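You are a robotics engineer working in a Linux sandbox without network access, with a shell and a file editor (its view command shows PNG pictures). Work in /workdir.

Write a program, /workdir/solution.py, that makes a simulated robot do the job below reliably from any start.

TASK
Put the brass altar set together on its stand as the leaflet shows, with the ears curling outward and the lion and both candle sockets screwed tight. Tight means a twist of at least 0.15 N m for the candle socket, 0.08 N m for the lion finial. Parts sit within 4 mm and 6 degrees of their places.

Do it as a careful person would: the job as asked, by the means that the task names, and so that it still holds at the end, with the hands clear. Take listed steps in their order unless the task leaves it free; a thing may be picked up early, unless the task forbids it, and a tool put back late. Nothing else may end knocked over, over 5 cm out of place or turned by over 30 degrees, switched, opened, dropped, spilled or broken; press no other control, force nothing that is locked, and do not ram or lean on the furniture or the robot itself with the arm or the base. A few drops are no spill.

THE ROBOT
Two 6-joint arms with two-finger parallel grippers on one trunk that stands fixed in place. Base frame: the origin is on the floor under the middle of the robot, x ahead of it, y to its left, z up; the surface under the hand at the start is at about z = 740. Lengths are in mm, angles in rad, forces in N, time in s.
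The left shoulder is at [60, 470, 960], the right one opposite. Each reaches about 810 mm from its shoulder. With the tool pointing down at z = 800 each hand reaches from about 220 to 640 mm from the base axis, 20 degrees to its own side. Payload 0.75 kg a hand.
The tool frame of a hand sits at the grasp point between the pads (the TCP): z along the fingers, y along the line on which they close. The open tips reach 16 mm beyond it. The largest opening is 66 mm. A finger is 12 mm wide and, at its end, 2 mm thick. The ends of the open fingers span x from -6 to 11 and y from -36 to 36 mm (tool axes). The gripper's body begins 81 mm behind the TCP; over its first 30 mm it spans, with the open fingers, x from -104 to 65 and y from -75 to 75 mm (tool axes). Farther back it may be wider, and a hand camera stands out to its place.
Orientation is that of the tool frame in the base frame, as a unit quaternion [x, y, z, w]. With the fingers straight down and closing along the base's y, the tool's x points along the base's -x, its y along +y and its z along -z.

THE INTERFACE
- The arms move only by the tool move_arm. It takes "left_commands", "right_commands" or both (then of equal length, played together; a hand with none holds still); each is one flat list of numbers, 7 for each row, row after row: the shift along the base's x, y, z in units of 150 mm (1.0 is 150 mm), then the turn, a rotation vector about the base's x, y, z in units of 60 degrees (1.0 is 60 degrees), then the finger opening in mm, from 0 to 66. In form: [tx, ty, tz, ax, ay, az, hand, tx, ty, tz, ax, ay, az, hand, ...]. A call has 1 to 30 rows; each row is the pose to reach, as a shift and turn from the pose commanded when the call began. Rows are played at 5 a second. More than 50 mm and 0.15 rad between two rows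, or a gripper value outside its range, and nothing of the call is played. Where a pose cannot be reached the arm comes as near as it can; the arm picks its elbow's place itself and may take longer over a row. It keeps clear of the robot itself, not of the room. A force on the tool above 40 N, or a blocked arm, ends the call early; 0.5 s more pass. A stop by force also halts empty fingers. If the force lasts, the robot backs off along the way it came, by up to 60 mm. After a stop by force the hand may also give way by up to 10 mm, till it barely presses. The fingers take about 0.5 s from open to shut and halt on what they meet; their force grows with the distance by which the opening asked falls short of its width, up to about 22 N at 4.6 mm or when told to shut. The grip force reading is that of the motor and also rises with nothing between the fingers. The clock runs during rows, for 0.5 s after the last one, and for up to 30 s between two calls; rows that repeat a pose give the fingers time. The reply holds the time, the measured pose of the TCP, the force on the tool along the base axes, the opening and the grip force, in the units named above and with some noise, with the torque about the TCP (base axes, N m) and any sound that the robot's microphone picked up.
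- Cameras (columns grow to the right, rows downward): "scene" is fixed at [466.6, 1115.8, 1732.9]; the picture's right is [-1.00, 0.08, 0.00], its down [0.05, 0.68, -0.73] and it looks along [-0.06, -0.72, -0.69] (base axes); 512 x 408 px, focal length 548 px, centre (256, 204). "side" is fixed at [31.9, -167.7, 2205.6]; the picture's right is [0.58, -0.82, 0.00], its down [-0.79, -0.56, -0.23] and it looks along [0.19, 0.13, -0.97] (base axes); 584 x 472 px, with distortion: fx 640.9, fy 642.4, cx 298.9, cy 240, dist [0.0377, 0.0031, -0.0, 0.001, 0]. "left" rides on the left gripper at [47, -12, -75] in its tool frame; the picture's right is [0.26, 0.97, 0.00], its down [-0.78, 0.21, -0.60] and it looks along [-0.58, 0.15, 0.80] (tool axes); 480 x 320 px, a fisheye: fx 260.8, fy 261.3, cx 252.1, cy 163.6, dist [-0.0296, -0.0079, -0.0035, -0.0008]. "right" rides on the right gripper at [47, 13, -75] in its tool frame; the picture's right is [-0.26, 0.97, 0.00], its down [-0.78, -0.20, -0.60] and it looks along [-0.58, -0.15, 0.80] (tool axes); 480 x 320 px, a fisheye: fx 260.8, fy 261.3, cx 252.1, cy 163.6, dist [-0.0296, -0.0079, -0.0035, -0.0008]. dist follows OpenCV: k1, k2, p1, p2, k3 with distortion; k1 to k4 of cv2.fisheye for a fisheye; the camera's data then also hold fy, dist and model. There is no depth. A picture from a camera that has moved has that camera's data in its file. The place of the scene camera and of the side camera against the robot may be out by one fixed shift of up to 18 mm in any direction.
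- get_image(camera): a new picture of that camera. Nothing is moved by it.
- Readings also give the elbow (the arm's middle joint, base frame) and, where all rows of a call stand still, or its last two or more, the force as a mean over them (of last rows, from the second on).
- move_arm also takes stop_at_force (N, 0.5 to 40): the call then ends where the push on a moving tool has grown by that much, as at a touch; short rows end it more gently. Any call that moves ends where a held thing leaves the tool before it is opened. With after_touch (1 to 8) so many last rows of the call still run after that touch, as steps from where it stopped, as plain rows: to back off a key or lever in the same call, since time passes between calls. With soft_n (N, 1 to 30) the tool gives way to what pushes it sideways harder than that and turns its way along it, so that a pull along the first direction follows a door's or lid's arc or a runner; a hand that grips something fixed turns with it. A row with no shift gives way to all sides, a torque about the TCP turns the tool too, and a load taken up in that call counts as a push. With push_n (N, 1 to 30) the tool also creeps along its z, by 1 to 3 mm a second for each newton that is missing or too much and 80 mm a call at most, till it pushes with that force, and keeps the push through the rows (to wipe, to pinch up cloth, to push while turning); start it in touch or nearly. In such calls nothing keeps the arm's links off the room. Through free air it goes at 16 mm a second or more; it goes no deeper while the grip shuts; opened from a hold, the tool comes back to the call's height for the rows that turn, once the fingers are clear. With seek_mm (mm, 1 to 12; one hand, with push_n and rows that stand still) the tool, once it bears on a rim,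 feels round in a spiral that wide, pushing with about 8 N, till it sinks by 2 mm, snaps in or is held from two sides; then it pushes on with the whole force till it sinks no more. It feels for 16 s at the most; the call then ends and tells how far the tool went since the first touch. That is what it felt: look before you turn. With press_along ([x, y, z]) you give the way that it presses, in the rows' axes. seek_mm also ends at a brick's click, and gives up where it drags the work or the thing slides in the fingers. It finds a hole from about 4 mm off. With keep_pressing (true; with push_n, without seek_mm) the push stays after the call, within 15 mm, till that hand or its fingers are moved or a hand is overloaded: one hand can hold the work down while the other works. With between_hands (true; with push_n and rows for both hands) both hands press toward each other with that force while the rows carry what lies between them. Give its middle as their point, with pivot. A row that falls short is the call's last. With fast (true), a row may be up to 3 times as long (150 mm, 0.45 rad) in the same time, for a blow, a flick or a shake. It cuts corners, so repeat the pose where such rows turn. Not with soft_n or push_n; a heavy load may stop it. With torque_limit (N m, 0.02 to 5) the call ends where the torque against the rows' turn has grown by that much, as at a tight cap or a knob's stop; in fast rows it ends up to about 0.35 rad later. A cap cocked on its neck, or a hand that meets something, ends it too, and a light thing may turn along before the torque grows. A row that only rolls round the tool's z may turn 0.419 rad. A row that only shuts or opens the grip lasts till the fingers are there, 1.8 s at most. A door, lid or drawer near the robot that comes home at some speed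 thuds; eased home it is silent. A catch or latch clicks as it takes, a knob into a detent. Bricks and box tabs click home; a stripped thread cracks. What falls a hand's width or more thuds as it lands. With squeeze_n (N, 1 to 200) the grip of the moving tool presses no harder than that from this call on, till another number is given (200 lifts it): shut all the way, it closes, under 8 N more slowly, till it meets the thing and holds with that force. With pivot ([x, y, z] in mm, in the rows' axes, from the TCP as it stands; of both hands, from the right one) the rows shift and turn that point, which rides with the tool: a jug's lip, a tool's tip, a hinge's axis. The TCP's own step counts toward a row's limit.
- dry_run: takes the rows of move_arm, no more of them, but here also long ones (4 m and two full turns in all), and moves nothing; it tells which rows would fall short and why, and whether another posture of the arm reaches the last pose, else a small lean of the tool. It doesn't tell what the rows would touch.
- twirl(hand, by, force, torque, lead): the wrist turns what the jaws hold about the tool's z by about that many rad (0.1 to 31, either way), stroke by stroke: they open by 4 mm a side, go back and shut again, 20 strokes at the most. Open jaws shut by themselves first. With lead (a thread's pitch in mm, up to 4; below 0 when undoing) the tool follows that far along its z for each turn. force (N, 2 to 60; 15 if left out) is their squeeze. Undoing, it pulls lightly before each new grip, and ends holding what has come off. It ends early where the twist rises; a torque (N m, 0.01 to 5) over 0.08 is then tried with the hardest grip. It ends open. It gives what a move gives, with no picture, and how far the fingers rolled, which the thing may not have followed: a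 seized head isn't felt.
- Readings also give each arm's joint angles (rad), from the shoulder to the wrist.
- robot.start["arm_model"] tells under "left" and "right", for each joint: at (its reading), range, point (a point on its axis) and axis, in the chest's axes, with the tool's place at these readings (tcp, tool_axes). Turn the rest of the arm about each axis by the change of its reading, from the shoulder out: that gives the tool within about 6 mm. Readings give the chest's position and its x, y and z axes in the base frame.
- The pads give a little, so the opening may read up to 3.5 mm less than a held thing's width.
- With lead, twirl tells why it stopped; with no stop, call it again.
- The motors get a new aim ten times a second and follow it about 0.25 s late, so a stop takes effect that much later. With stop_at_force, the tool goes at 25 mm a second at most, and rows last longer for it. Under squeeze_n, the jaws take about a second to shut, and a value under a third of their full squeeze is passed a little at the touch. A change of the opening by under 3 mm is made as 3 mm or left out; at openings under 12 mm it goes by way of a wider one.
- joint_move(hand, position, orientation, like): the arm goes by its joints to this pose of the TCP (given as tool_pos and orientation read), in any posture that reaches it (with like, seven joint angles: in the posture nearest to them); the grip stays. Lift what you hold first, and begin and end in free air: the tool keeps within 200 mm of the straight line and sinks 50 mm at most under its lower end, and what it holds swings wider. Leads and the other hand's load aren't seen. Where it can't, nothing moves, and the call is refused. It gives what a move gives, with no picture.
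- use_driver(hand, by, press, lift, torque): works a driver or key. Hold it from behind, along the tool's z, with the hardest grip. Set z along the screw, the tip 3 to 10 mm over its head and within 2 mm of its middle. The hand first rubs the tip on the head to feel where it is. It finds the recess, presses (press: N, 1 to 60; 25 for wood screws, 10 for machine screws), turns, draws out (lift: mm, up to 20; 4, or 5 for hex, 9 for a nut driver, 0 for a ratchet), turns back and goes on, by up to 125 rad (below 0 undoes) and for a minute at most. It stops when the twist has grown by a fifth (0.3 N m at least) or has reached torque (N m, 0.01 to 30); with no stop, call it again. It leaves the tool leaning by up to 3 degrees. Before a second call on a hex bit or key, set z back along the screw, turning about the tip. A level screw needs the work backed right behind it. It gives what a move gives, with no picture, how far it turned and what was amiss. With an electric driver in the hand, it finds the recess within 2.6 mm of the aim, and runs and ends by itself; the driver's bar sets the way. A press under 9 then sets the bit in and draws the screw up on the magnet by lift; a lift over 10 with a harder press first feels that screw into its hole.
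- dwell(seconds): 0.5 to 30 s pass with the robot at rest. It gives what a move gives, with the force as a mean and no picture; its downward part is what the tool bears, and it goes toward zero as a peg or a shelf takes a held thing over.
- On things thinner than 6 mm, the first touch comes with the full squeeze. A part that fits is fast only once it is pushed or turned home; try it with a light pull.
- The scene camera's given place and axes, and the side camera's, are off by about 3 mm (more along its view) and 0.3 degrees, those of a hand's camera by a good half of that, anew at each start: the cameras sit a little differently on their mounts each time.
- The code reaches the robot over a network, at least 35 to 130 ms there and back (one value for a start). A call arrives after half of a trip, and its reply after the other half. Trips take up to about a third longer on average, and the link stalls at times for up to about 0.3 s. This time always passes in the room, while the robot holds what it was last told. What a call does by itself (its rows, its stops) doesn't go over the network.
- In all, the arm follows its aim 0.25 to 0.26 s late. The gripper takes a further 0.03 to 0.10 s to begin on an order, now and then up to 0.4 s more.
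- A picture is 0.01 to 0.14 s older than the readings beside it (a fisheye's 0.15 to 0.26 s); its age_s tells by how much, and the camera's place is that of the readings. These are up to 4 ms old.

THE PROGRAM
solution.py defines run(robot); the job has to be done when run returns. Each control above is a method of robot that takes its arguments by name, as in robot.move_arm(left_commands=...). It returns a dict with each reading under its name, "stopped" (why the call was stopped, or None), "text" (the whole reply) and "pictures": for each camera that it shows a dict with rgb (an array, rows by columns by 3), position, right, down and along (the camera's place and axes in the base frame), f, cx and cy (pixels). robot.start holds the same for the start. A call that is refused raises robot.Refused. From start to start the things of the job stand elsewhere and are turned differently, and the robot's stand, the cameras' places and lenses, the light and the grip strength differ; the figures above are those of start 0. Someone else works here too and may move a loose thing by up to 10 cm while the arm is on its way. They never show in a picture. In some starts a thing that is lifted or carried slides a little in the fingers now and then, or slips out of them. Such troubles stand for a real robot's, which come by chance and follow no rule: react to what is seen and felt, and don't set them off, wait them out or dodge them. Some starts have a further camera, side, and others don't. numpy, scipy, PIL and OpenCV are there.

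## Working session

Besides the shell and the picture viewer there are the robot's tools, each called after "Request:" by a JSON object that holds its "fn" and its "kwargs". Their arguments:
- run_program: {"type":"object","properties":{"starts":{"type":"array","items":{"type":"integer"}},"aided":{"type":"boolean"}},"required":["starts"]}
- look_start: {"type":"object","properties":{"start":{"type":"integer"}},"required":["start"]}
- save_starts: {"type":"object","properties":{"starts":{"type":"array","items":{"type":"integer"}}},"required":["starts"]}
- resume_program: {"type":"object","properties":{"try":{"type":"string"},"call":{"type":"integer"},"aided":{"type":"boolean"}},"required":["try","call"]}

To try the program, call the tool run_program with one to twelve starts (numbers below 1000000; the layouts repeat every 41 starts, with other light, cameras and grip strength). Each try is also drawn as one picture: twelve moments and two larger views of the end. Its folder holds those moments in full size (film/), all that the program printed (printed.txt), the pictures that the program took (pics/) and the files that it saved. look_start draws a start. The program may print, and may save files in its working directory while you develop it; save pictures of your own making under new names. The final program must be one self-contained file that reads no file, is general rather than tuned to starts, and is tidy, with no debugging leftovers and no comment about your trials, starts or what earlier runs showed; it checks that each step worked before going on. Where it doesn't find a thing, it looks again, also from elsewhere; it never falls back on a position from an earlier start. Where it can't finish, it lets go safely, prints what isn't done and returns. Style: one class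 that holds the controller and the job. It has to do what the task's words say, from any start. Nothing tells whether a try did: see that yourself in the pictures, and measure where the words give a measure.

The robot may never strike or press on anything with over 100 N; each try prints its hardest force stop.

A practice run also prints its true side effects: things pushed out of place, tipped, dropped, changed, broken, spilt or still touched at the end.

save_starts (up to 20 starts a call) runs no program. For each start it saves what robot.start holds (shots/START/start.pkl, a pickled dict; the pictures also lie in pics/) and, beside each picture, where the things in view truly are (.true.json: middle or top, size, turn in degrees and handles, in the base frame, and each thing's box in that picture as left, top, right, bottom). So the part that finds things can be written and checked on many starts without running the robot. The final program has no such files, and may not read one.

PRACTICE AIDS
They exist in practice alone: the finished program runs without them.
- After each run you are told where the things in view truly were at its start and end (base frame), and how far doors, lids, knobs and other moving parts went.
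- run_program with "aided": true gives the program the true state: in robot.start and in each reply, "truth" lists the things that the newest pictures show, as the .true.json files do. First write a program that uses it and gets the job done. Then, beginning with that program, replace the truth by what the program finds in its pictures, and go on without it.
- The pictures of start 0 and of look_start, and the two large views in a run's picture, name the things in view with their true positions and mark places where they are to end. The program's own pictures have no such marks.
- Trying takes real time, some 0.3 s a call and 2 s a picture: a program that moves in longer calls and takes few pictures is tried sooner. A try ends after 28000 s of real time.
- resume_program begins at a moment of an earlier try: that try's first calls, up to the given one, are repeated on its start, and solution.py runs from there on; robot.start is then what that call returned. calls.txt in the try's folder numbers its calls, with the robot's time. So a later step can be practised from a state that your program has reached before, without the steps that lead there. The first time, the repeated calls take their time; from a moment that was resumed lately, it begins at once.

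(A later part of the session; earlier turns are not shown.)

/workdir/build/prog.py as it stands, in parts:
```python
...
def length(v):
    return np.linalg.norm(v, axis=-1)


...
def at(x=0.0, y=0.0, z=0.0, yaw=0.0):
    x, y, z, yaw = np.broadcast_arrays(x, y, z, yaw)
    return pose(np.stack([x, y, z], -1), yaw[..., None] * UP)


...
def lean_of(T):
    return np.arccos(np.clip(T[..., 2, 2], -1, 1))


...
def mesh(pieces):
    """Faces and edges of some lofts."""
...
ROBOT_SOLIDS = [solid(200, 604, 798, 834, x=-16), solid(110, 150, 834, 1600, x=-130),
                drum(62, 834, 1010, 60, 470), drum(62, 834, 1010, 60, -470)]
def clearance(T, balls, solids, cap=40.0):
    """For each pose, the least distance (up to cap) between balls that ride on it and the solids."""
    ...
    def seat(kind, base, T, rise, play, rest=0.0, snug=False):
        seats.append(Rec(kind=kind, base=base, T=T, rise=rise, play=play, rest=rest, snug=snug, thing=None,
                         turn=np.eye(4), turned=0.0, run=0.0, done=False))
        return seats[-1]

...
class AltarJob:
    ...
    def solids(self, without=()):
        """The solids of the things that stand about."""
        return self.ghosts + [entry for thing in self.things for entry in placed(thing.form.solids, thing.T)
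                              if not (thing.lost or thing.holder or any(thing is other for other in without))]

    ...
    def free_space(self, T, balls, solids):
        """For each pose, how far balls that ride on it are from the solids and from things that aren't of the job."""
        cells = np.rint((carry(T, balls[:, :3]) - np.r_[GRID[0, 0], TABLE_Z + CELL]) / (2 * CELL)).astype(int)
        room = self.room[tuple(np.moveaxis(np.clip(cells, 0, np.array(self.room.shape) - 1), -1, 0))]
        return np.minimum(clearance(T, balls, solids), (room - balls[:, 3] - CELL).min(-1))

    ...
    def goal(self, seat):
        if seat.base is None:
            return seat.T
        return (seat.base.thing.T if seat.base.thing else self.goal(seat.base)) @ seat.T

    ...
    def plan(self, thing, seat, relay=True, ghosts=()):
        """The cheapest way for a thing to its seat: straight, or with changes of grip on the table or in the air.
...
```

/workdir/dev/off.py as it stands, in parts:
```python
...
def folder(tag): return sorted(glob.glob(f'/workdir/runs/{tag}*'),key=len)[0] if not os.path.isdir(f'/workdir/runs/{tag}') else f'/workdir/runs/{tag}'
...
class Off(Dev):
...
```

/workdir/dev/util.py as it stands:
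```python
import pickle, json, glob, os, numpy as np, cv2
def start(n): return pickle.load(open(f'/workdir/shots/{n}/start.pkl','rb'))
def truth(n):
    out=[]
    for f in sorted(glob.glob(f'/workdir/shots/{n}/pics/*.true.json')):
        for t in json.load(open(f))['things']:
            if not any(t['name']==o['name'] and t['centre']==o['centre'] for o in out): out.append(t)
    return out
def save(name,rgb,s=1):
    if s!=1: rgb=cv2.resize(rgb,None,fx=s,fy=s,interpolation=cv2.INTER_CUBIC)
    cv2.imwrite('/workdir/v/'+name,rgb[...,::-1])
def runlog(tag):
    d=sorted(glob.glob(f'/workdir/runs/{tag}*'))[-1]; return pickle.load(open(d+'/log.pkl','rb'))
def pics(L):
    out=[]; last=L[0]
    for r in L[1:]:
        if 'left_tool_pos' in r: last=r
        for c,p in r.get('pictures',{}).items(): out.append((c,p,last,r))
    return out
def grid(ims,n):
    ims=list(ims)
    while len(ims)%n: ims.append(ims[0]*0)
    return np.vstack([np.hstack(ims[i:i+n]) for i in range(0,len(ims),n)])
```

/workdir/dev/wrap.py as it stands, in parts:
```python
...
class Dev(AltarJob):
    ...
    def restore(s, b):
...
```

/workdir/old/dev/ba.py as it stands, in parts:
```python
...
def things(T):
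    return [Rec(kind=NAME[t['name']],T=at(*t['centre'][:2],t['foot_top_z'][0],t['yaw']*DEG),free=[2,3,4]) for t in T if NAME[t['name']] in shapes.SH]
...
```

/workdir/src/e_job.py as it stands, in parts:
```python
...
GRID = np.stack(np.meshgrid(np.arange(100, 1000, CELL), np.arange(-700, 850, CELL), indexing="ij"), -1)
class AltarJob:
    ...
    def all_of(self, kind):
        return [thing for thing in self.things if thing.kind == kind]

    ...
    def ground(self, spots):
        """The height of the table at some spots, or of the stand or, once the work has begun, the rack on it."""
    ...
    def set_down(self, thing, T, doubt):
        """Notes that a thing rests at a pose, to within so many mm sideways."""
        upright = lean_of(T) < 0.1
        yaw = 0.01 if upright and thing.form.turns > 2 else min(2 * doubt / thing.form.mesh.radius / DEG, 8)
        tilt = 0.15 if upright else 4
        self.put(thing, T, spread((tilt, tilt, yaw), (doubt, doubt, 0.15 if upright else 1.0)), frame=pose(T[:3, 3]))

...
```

View /workdir/v/a.png

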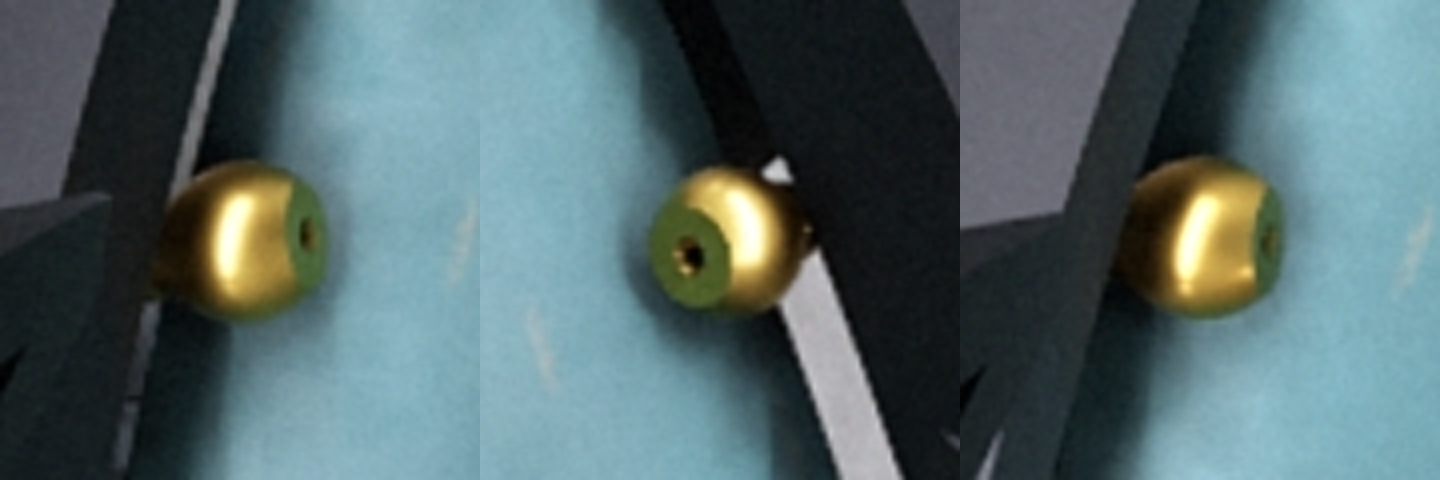

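```bash
cd /workdir/dev; export OMP_NUM_THREADS=1; cat > mc1.py <<'E'
"""python mc1.py OUT n tags...: plans for parts that have fallen near where they stood."""
from off import *
import time
def states(tag):
    text=open(folder(tag)+'/said.txt').read(); out={}
    for m in re.finditer(r'== (\d+) t=\S+ cpu=\S+ (\w+)\n\[\d+\] leg (\w+)',text):
        if m[2]==m[3]: out.setdefault(m[2],int(m[1]))
    return out
def load(tag,n):
    job=Off.__new__(Off); job.restore(zlib.decompress(open(f'{folder(tag)}/state_{n}.z','rb').read())); job.say=lambda *a:None; return job
def fallen(job,thing,rng):
    form=thing.form; rests=[r for r in form.rests if lean_of(r)>1]
    for _ in range(200):
        xy=thing.T[:2,3]+rng.normal(0,45,2); T=at(*xy,job.ground(xy),rng.uniform(0,6.28))@rests[rng.integers(len(rests))]
        if form.turns>2: T=T@at(yaw=rng.uniform(0,6.28))
        c=clearance(T,np.c_[form.mesh.V[::3],np.full(len(form.mesh.V[::3]),-0.3)],job.solids([thing])+ROBOT_SOLIDS)
        cell=np.rint((xy-GRID[0,0])/8).astype(int)
        if c>0 and xy[0]>185 and job.bare[tuple(cell)]>0 and job.free_space(T,form.balls,[])>0: return T
if __name__=='__main__':
    out=open(sys.argv[1],'w')
    for tag in sys.argv[3:]:
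        for kind,n in states(tag).items():
            if kind in('burner','lid','catcher'): continue
            for k in range(int(sys.argv[2])):
                job=load(tag,n); rng=np.random.default_rng([n,k]); things=[t for t in job.all_of(kind) if not t.seat]
                if any(a.held for a in job.arms): continue
                thing=things[k%len(things)]; T=fallen(job,thing,rng)
                if T is None: continue
                job.set_down(thing,T,2.0); t=time.process_time()
                seats=[s for s in job.seats if s.kind==kind and not s.done]; seat=min(seats,key=lambda s:length(job.goal(s)[:2,3]-T[:2,3]))
                leg=job.plan(thing,seat)
                how='-' if leg.cost==np.inf else 'swap' if hasattr(leg,'swap') else 'slide' if hasattr(leg,'slide') else 'direct' if leg.seat.base else ('pinch' if hasattr(leg.hold,'pinch') or leg.hold.width==52 else 'relay')+('L' if lean_of(leg.seat.T)>1 else 'U')
                print(tag,n,k,kind,*T[:2,3].round(),round(leg.cost,1),how,round(time.process_time()-t,1),file=out,flush=True)
E
cat > mc2.py <<'E'
import sys,collections,numpy as np
D=collections.defaultdict(list)
for f in sys.argv[1:]:
    for l in open(f):
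        w=l.split(); D[w[3]].append(w)
for k,v in D.items():
    c=np.array([float(w[6]) for w in v]); print(k,len(v),'inf',int(np.isinf(c).sum()),'median',np.median(c),dict(collections.Counter(w[7] for w in v)),'cpu',max(float(w[8]) for w in v))
E
(timeout 560 python mc1.py /tmp/m0a.txt 6 037_start67 037_start73 037_start68 037_start77 037_start79 037_start80 &
timeout 560 python mc1.py /tmp/m0b.txt 6 037_start82 037_start84 037_start85 037_start86 037_start87 037_start88; wait); python mc2.py /tmp/m0a.txt /tmp/m0b.txt
```

```text
ear 72 inf 26 median 15.25 {'swap': 14, 'pinchL': 22, 'relayL': 8, '-': 26, 'direct': 2} cpu 1.7
lion 72 inf 3 median 7.35 {'relayL': 13, 'pinchL': 38, 'direct': 16, 'swap': 2, '-': 3} cpu 4.3
foot 72 inf 6 median 4.1 {'direct': 36, 'relayU': 26, '-': 6, 'slide': 4} cpu 5.2
baluster 72 inf 6 median 1.4 {'direct': 65, '-': 6, 'swap': 1} cpu 1.2
sleeve 72 inf 9 median 1.8 {'direct': 63, '-': 9} cpu 0.8
socket 72 inf 14 median 1.9 {'direct': 58, '-': 14} cpu 0.9
candle 72 inf 58 median inf {'-': 58, 'direct': 14} cpu 1.1
```

```bash
cd /workdir; md5sum solution.py old/solution038.py; wc -l solution.py src/*
```

```text
6e62727f62e4c37723a2f4cd6a20356e  solution.py
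6e62727f62e4c37723a2f4cd6a20356e  old/solution038.py
  2233 solution.py
   238 src/a_geom.py
   162 src/b_see.py
   141 src/c_arm.py
   172 src/d_parts.py
   547 src/e_job.py
   374 src/f_plan.py
   629 src/g_work.py
  4496 total
```

```bash
cd /workdir; cat src/d_parts.py
```

```text
from c_arm import *


# ---------------------------------------------------------------- the parts

def bored(profile, bore=4.6, n=36):
    top = profile[-1][1]
    return turned([(bore, 0)] + profile + [(bore, top), (bore - 0.8, top - 1)], n=n)


def grips(point, width, pitches, yaws=(0,), bite=6.0, cost=0.0):
    """Tool poses in a part's frame that pinch it level at a point, which lies bite beyond the TCP."""
    return [Rec(T=at(*point, yaw * DEG) @ pose(turn=(0, -pitch * DEG, 0)) @ DOWN @ at(-2.5, 0, -bite),
                point=np.array(point, float), width=width, least=max(width - 6, 0.4 * width),
                cost=cost + 0.5 * (pitch * DEG) ** 2)
            for pitch in pitches for yaw in yaws]


def opening_for(width):
    return min(width + 16, 66)


def lying(shape, dip=0.0, roll=0.0):
    """A part's pose on its side over the origin, with its top dipping so many degrees."""
    T = pose(turn=(0, (90 + dip) * DEG, 0)) @ at(yaw=roll * DEG)
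    points = carry(T, shape.V)
    return pose(-np.r_[points[:, :2].mean(0), points[:, 2].min()]) @ T


def part(pieces, solids, kg=0.0, turns=24, holds=(), sides=(), stands=True, thread=None, drags=()):
    """A kind of part. It looks the same after each of so many turns; sides are its ways to lie (dip, roll), the two
    steadiest first, and drags are holds that only serve to slide it along the table."""
    shape = mesh(pieces)
    holds = [hold for hold in holds if clearance(hold.T, GRIPPER_BALLS, solids) > 4]
    spots = np.r_[shape.V, shape.V[shape.Q].mean(1)]
    balls, apart = [], np.full(len(spots), np.inf)
    while len(balls) < 20 or apart.max() > 16 and len(balls) < 70:
        balls.append(np.r_[spots[apart.argmax()], 3.0])
        apart = np.minimum(apart, length(spots - balls[-1][:3]))
    rests = [np.eye(4)] * stands + [lying(shape, *side) for side in sides]
    return Rec(mesh=shape, solids=solids, kg=kg, turns=turns, holds=holds, drags=holds + list(drags), thread=thread,
               balls=np.array(balls), rests=rests, steady=stands + 2 * (turns == 1),
               footing=length(carry(rests[0], shape.V)[:, :2]).max(), stuff=np.bincount(shape.stuff).argmax())


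def threaded(turns, firm, press, height, width, bite, flats=None, purchase=1.0):
    """A part that runs down its thread in so many turns and is tight at a firm twist (N m, with a margin and at the
    least). It is pressed down (N, at first and at most) and turned by a grip at a height, at best with the fingers on
    flats at these angles. Purchase is the twist that its base takes for each N on it before it turns along."""
    return Rec(turns=turns, firm=firm, press=press, flats=flats, purchase=purchase,
               holds=grips((0, 0, height), width, (0, 8, 15, 25, 35, 45, 55, -8, -15, -25, -35, -45), bite=bite))


STAND_FLOOR, STAND_TOP, STICK_X, ROD_TOP = 24.2, 31.0, 138.2, 163.8
EAR_BAND = [(-4.5, 0, 4.5, 0), (-4.5, 19.3, 4.5, 19.3), (-6.1, 19.9, 7, 19.4), (0, 38.5, 13.8, 35.6),
            (2.3, 45.7, 13.7, 45.7), (1.2, 57.2, 12.4, 56.9), (4.1, 69, 14.8, 65.8), (11.9, 82.4, 16.8, 70),
            (19.5, 84.7, 22.7, 67.7), (28.1, 82.2, 29.4, 72.9)]
FINGER_RINGS = [(-80.3, -14.1, 15.8, 7.9, 29), (-60.7, -16, 20.2, 6.4, 26.1), (-50.3, -23.8, 29.9, 6, 25.6),
                (-35.2, -19.1, 19.3, 4.9, 22.8), (-26.2, -16, 17.3, 4.1, 19.8), (16, -1.1, 8.8, 0, 1.5)]
FINGERS = [mesh([loft([[(x1, s * y1, z), (x0, s * y1, z), (x0, s * y0, z), (x1, s * y0, z)][::s]
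                       for z, x0, x1, y0, y1 in FINGER_RINGS], DARK)]) for s in (1, -1)]
ANY_PITCH = (-90, -75, -60, -45, -30, -15, 0, 15, 30, 45, 60, 75, 90)

KINDS = {
    "stand": part(
        [boxy([(1, 1, 11), (190, 58, 11), (190, 58, STAND_TOP), (175, 41, STAND_TOP)], WOOD, capped=False),
         boxy([(97, 54, STAND_TOP), (43.2, 32.2, STAND_TOP), (43.2, 32.2, STAND_FLOOR), (1, 1, STAND_FLOOR)],
              [WOOD, WOOD, RED], capped=False)]
        + [turned([(52, STAND_TOP), (37.4, STAND_TOP), (37.4, STAND_FLOOR), (1, STAND_FLOOR)], [WOOD, WOOD, RED], 48,
                  at(x), False) for x in (-STICK_X, STICK_X)],
        [solid(190, 58, 0, STAND_TOP)], turns=2),
    "rack": part([boxy([(100, 30, 0), (100, 30, 24)], PINE)], [solid(100, 30, 0, 24)], turns=2),
    "burner": part(
        [boxy([(41.1, 30.2, 0), (41.1, 30.2, 9)]),
         boxy([(29.9, 16.9, 34.8, 11.9), (42.2, 30.8, 36.6, 15.5), (50.6, 33.1, 53.4, 21), (52.8, 36.4, 62.8, 22.5),
               (49.6, 33.7, 73, 21.3), (38.5, 26.1, 87.7, 16.8), (38.6, 26.2, 97.3, 16.2), (40.2, 27.6, 100.9, 17.3),
               (40.6, 28, 102.6, 18.7), (35.9, 25, 102.7, 16.2), (34.8, 24.6, 86.4, 14.6)])]
        + [boxy([(9, 7.8, 54.3), (9, 7.8, 76.9), (5.5, 4.7, 76.9), (5.5, 4.7, 60)], place=at(x)) for x in (-59.2, 59.2)]
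        + [turned([(5.2, 9), (5.2, 35)], n=12, place=at(x, y)) for x in (-30, 30) for y in (-20, 20)],
        [solid(41, 30, 0, 40), solid(53, 36.5, 36, 78, 21), solid(41, 28, 78, 103, 16), solid(68, 8, 54, 77)],
        0.5, 2, grips((0, 0, 95), 56, (-55, -45, -30, -15, 0, 15, 30, 45, 55, 65), bite=6),
        drags=[hold for z, pitch in ((95, 0), (95, 20), (95, 35), (98, 43), (101, 50), (103, 60))
               for hold in grips((37.5, 0, z), 5, {pitch, -pitch}, (90, 270), 9, 1.0 + (z - 95) / 5)]
        + grips((61, 0, 67), 16, (30, 45, 60, 75), (180,), 11, 1.0)
        + grips((64, 0, 67), 16, (45, 52, 60, 68, 75), (167, 193), 11, 1.8)),
    "ear": part(
        [loft([[(x1, 3.8, z1), (x0, 3.8, z0), (x0, -3.8, z0), (x1, -3.8, z1)] for x0, z0, x1, z1 in EAR_BAND], BRASS)],
        [solid(10, 4, 0, 66, x=4), solid(13, 4, 66, 85, x=16)],
        0.06, 1, grips((6.5, 0, 55), 7.5, ANY_PITCH, (0, 180), 8) + grips((10, 0, 69), 7.5, ANY_PITCH, (0, 180), 8, 0.7)
        + grips((4, 0, 29), 7.5, (-135, -110, -90, -70, 70, 90, 110, 135), (0, 180), 8, 0.3)
        + grips((7, 0, 52), 11.5, (-120, -105, -90, -75, -60, 60, 75, 90, 105, 120), (90, 270), 14, 1.5),
        [(0, 90), (0, -90), (-18.9, 0), (11.7, 180)], stands=False),
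    "lid": part(
        [boxy([(35, 23, 0, 14.8), (35, 23.5, 5.9, 13), (39.6, 27.2, 6, 17.3), (40.6, 28.1, 15.8, 18.6),
               (35.4, 23.9, 20.3, 14.4), (27.4, 19.2, 28.4, 12), (13.2, 11.9, 33.9, 6.7)]),
         turned([(2.1, 30), (2.1, 42.6)], STEEL, 12)],
        [solid(41, 28, 0, 19, 16), solid(29, 20, 19, 33, 12), drum(3, 33, 43)],
        0.12, 2, grips((0, 0, 13.5), 56, (-45, -30, -15, 0, 15, 30, 45, 55), bite=12)
        + grips((0, 0, 40), 4, (-45, -30, 0, 30, 45, 60), range(0, 180, 20), 14, 2.0)),
    "lion": part(
        [turned([(3.5, 4), (3.8, 0), (13.8, 0), (13.8, 9.5)]), blob((-3.5, 0, 18.7), (12.1, 9, 7.8), 1.6),
         blob((3.4, 0, 25.5), (8.7, 8.6, 9.1)), blob((4.2, 0, 37.5), (9.5, 9.6, 11.5), -2.4),
         blob((12.5, 0, 36.9), (5.7, 5, 4.1)), blob((-12.5, 0, 28.6), (3.8, 3.7, 10.6))]
        + [blob((5.2, y, 48.1), (2.3, 2.3, 2.3)) for y in (-7.8, 7.8)]
        + [loft([circle(2.5, 9.5, 12) + (10.9, y, 0), circle(2.5, 27, 12) + (7.9, y, 0)], BRASS) for y in (-6.1, 6.1)],
        [drum(14, 0, 10), solid(17, 10, 10, 50, 9, x=1)],
        0.08, 1, grips((0, 0, 6), 27.6, (-135, -110, -90, -75, -60, -50, -40, -32, 32, 40, 50, 60, 75, 90, 110, 135),
                       (60, 75, 90, 105, 120, 240, 255, 270, 285, 300), 10)
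        + grips((0, 0, 5.5), 26, (-45, -30, -15, 0, 15, 30, 45, 60), (-22.5, 22.5, 157.5, 202.5), 12.5),
        [(7.5, 90), (7.5, -90), (-7, 0), (-5, 180)],
        thread=threaded(6, (0.21, 0.15), (11, 14), 5.5, 27, 12.5, np.array([-22.5, 22.5]) * DEG)),
    "foot": part(
        [turned([(35, 0), (36, 8.5), (32, 8.7), (32.5, 12.1), (27.2, 15.4), (19, 21.6), (12.6, 29.4), (12.2, 35.7),
                 (13.2, 37.6), (14.3, 40), (13.4, 41.8)], n=48), turned([(2.8, 38), (2.8, ROD_TOP)], STEEL, 16)],
        [drum(36, 0, 14), drum(22, 14, 24), drum(14.5, 24, 42), drum(3, 42, 164)],
        0.3, 24, grips((0, 0, 100), 6, ANY_PITCH, bite=8) + grips((0, 0, 37), 27, ANY_PITCH, bite=10)
        + grips((0, 0, 125), 6, (-75, -68, -60, 60, 68, 75), bite=11, cost=0.5), [(11.4, 0)]),
    "baluster": part(
        [bored([(13.4, 0), (14.7, 1.9), (17.5, 6.3), (19.8, 12.2), (20.5, 17.1), (19.2, 23.9), (16.8, 29.1),
                (12.6, 36.5), (11.9, 42.1), (12.5, 46)])],
        [drum(20.5, 0, 30), drum(14, 30, 46)],
        0.15, 24, grips((0, 0, 20), 41, ANY_PITCH, bite=8) + grips((0, 0, 41), 25, ANY_PITCH, bite=10), [(10, 0)]),
    "catcher": part(
        [bored([(11.9, 0), (19.6, 3), (31.1, 8.2), (42.4, 12.2), (42.7, 13.3), (30, 9.1), (18, 6), (10.2, 6.6),
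                (10.4, 22.6), (12, 25.1), (12.6, 26)], n=48)],
        [drum(20, 0, 7), drum(43, 7, 13.5), drum(12.6, 13, 26)],
        0.12, 24, grips((0, 0, 20), 23, (-45, -30, -15, 0, 15, 30, 45, 55), bite=10)),
    "sleeve": part(
        [bored([(12.4, 0), (12.5, 3.6), (9.2, 7.8), (9.8, 16.5), (11.9, 19.7), (9.1, 25.1), (10.3, 32.6),
                (11.8, 36.3), (12.5, 40)])],
        [drum(12.5, 0, 40)], 0.06, 24, grips((0, 0, 24), 23, ANY_PITCH, bite=8), [(0, 0)]),
    "socket": part(
        [turned([(12.4, 0), (13.4, 11.8), (12.3, 13.5), (13.1, 29.6), (15.2, 31.6), (15.6, 32), (10.3, 32),
                 (10.3, 15)])],
        [drum(13.5, 0, 29), drum(15.6, 29, 32)], 0.06, 24, grips((0, 0, 19), 27, ANY_PITCH, bite=9), [(-4, 0)],
        thread=threaded(4, (0.25, 0.17), (10, 25), 20, 28, 11, purchase=0.0125)),
    "candle": part(
        [turned([(7.8, 0), (7.8, 65.6), (3.1, 71.9)], RED, 24)],
        [drum(8, 0, 76)], 0.015, 24,
        grips((0, 0, 52), 16, ANY_PITCH, bite=8)
        + grips((0, 0, 31), 16, (-105, -90, -75, -60, 60, 75, 90, 105), bite=8), [(0, 0)]),
}
RACK_SLOTS = [("candle", -80), ("ear", -32.3), ("ear", 23.6), ("candle", 80)]
RACKED = ("ear", "candle")
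RACK_FLOOR = 5.0


def spot_at(T):
    """A place on the table, as a seat."""
    return Rec(base=None, T=T, rise=0.0, play=2.0, rest=0.0, snug=False)


def seats_on(stand):
    """The parts' places in the leaflet's order. A part enters its seat from rise above it, has some play there, and
    stays at rest above it until it is screwed down. A snug one has to be pressed home."""
    def seat(kind, base, T, rise, play, rest=0.0, snug=False):
        seats.append(Rec(kind=kind, base=base, T=T, rise=rise, play=play, rest=rest, snug=snug, thing=None,
                         turn=np.eye(4), turned=0.0, run=0.0, done=False))
        return seats[-1]

    seats, ground = [], Rec(thing=stand, base=None, done=True)
    burner = seat("burner", ground, at(z=STAND_FLOOR), 6.8, 1.5)
    for yaw in (0, np.pi):
        seat("ear", burner, at(yaw=yaw) @ at(59.2, 0, 58.8), 18.2, 0.8)
    seat("lion", seat("lid", burner, at(z=96.4), 6.2, 1.0), at(z=34.6, yaw=5 * DEG), 8.0, 0.6, 6.2)
    feet = [seat("foot", ground, at(x, 0, STAND_FLOOR), 6.8, 1.0) for x in (-STICK_X, STICK_X)]
    for kind, z in (("baluster", 41.8), ("catcher", 87.8), ("sleeve", 113.8)):
        for foot in feet:
            seat(kind, foot, at(z=z), ROD_TOP - z, 0.8)
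    for socket in [seat("socket", foot, at(z=153.8), ROD_TOP - 153.8, 0.6, 3.8) for foot in feet]:
        seat("candle", socket, at(z=15), 17, 1.2, snug=True)
    return seats
```

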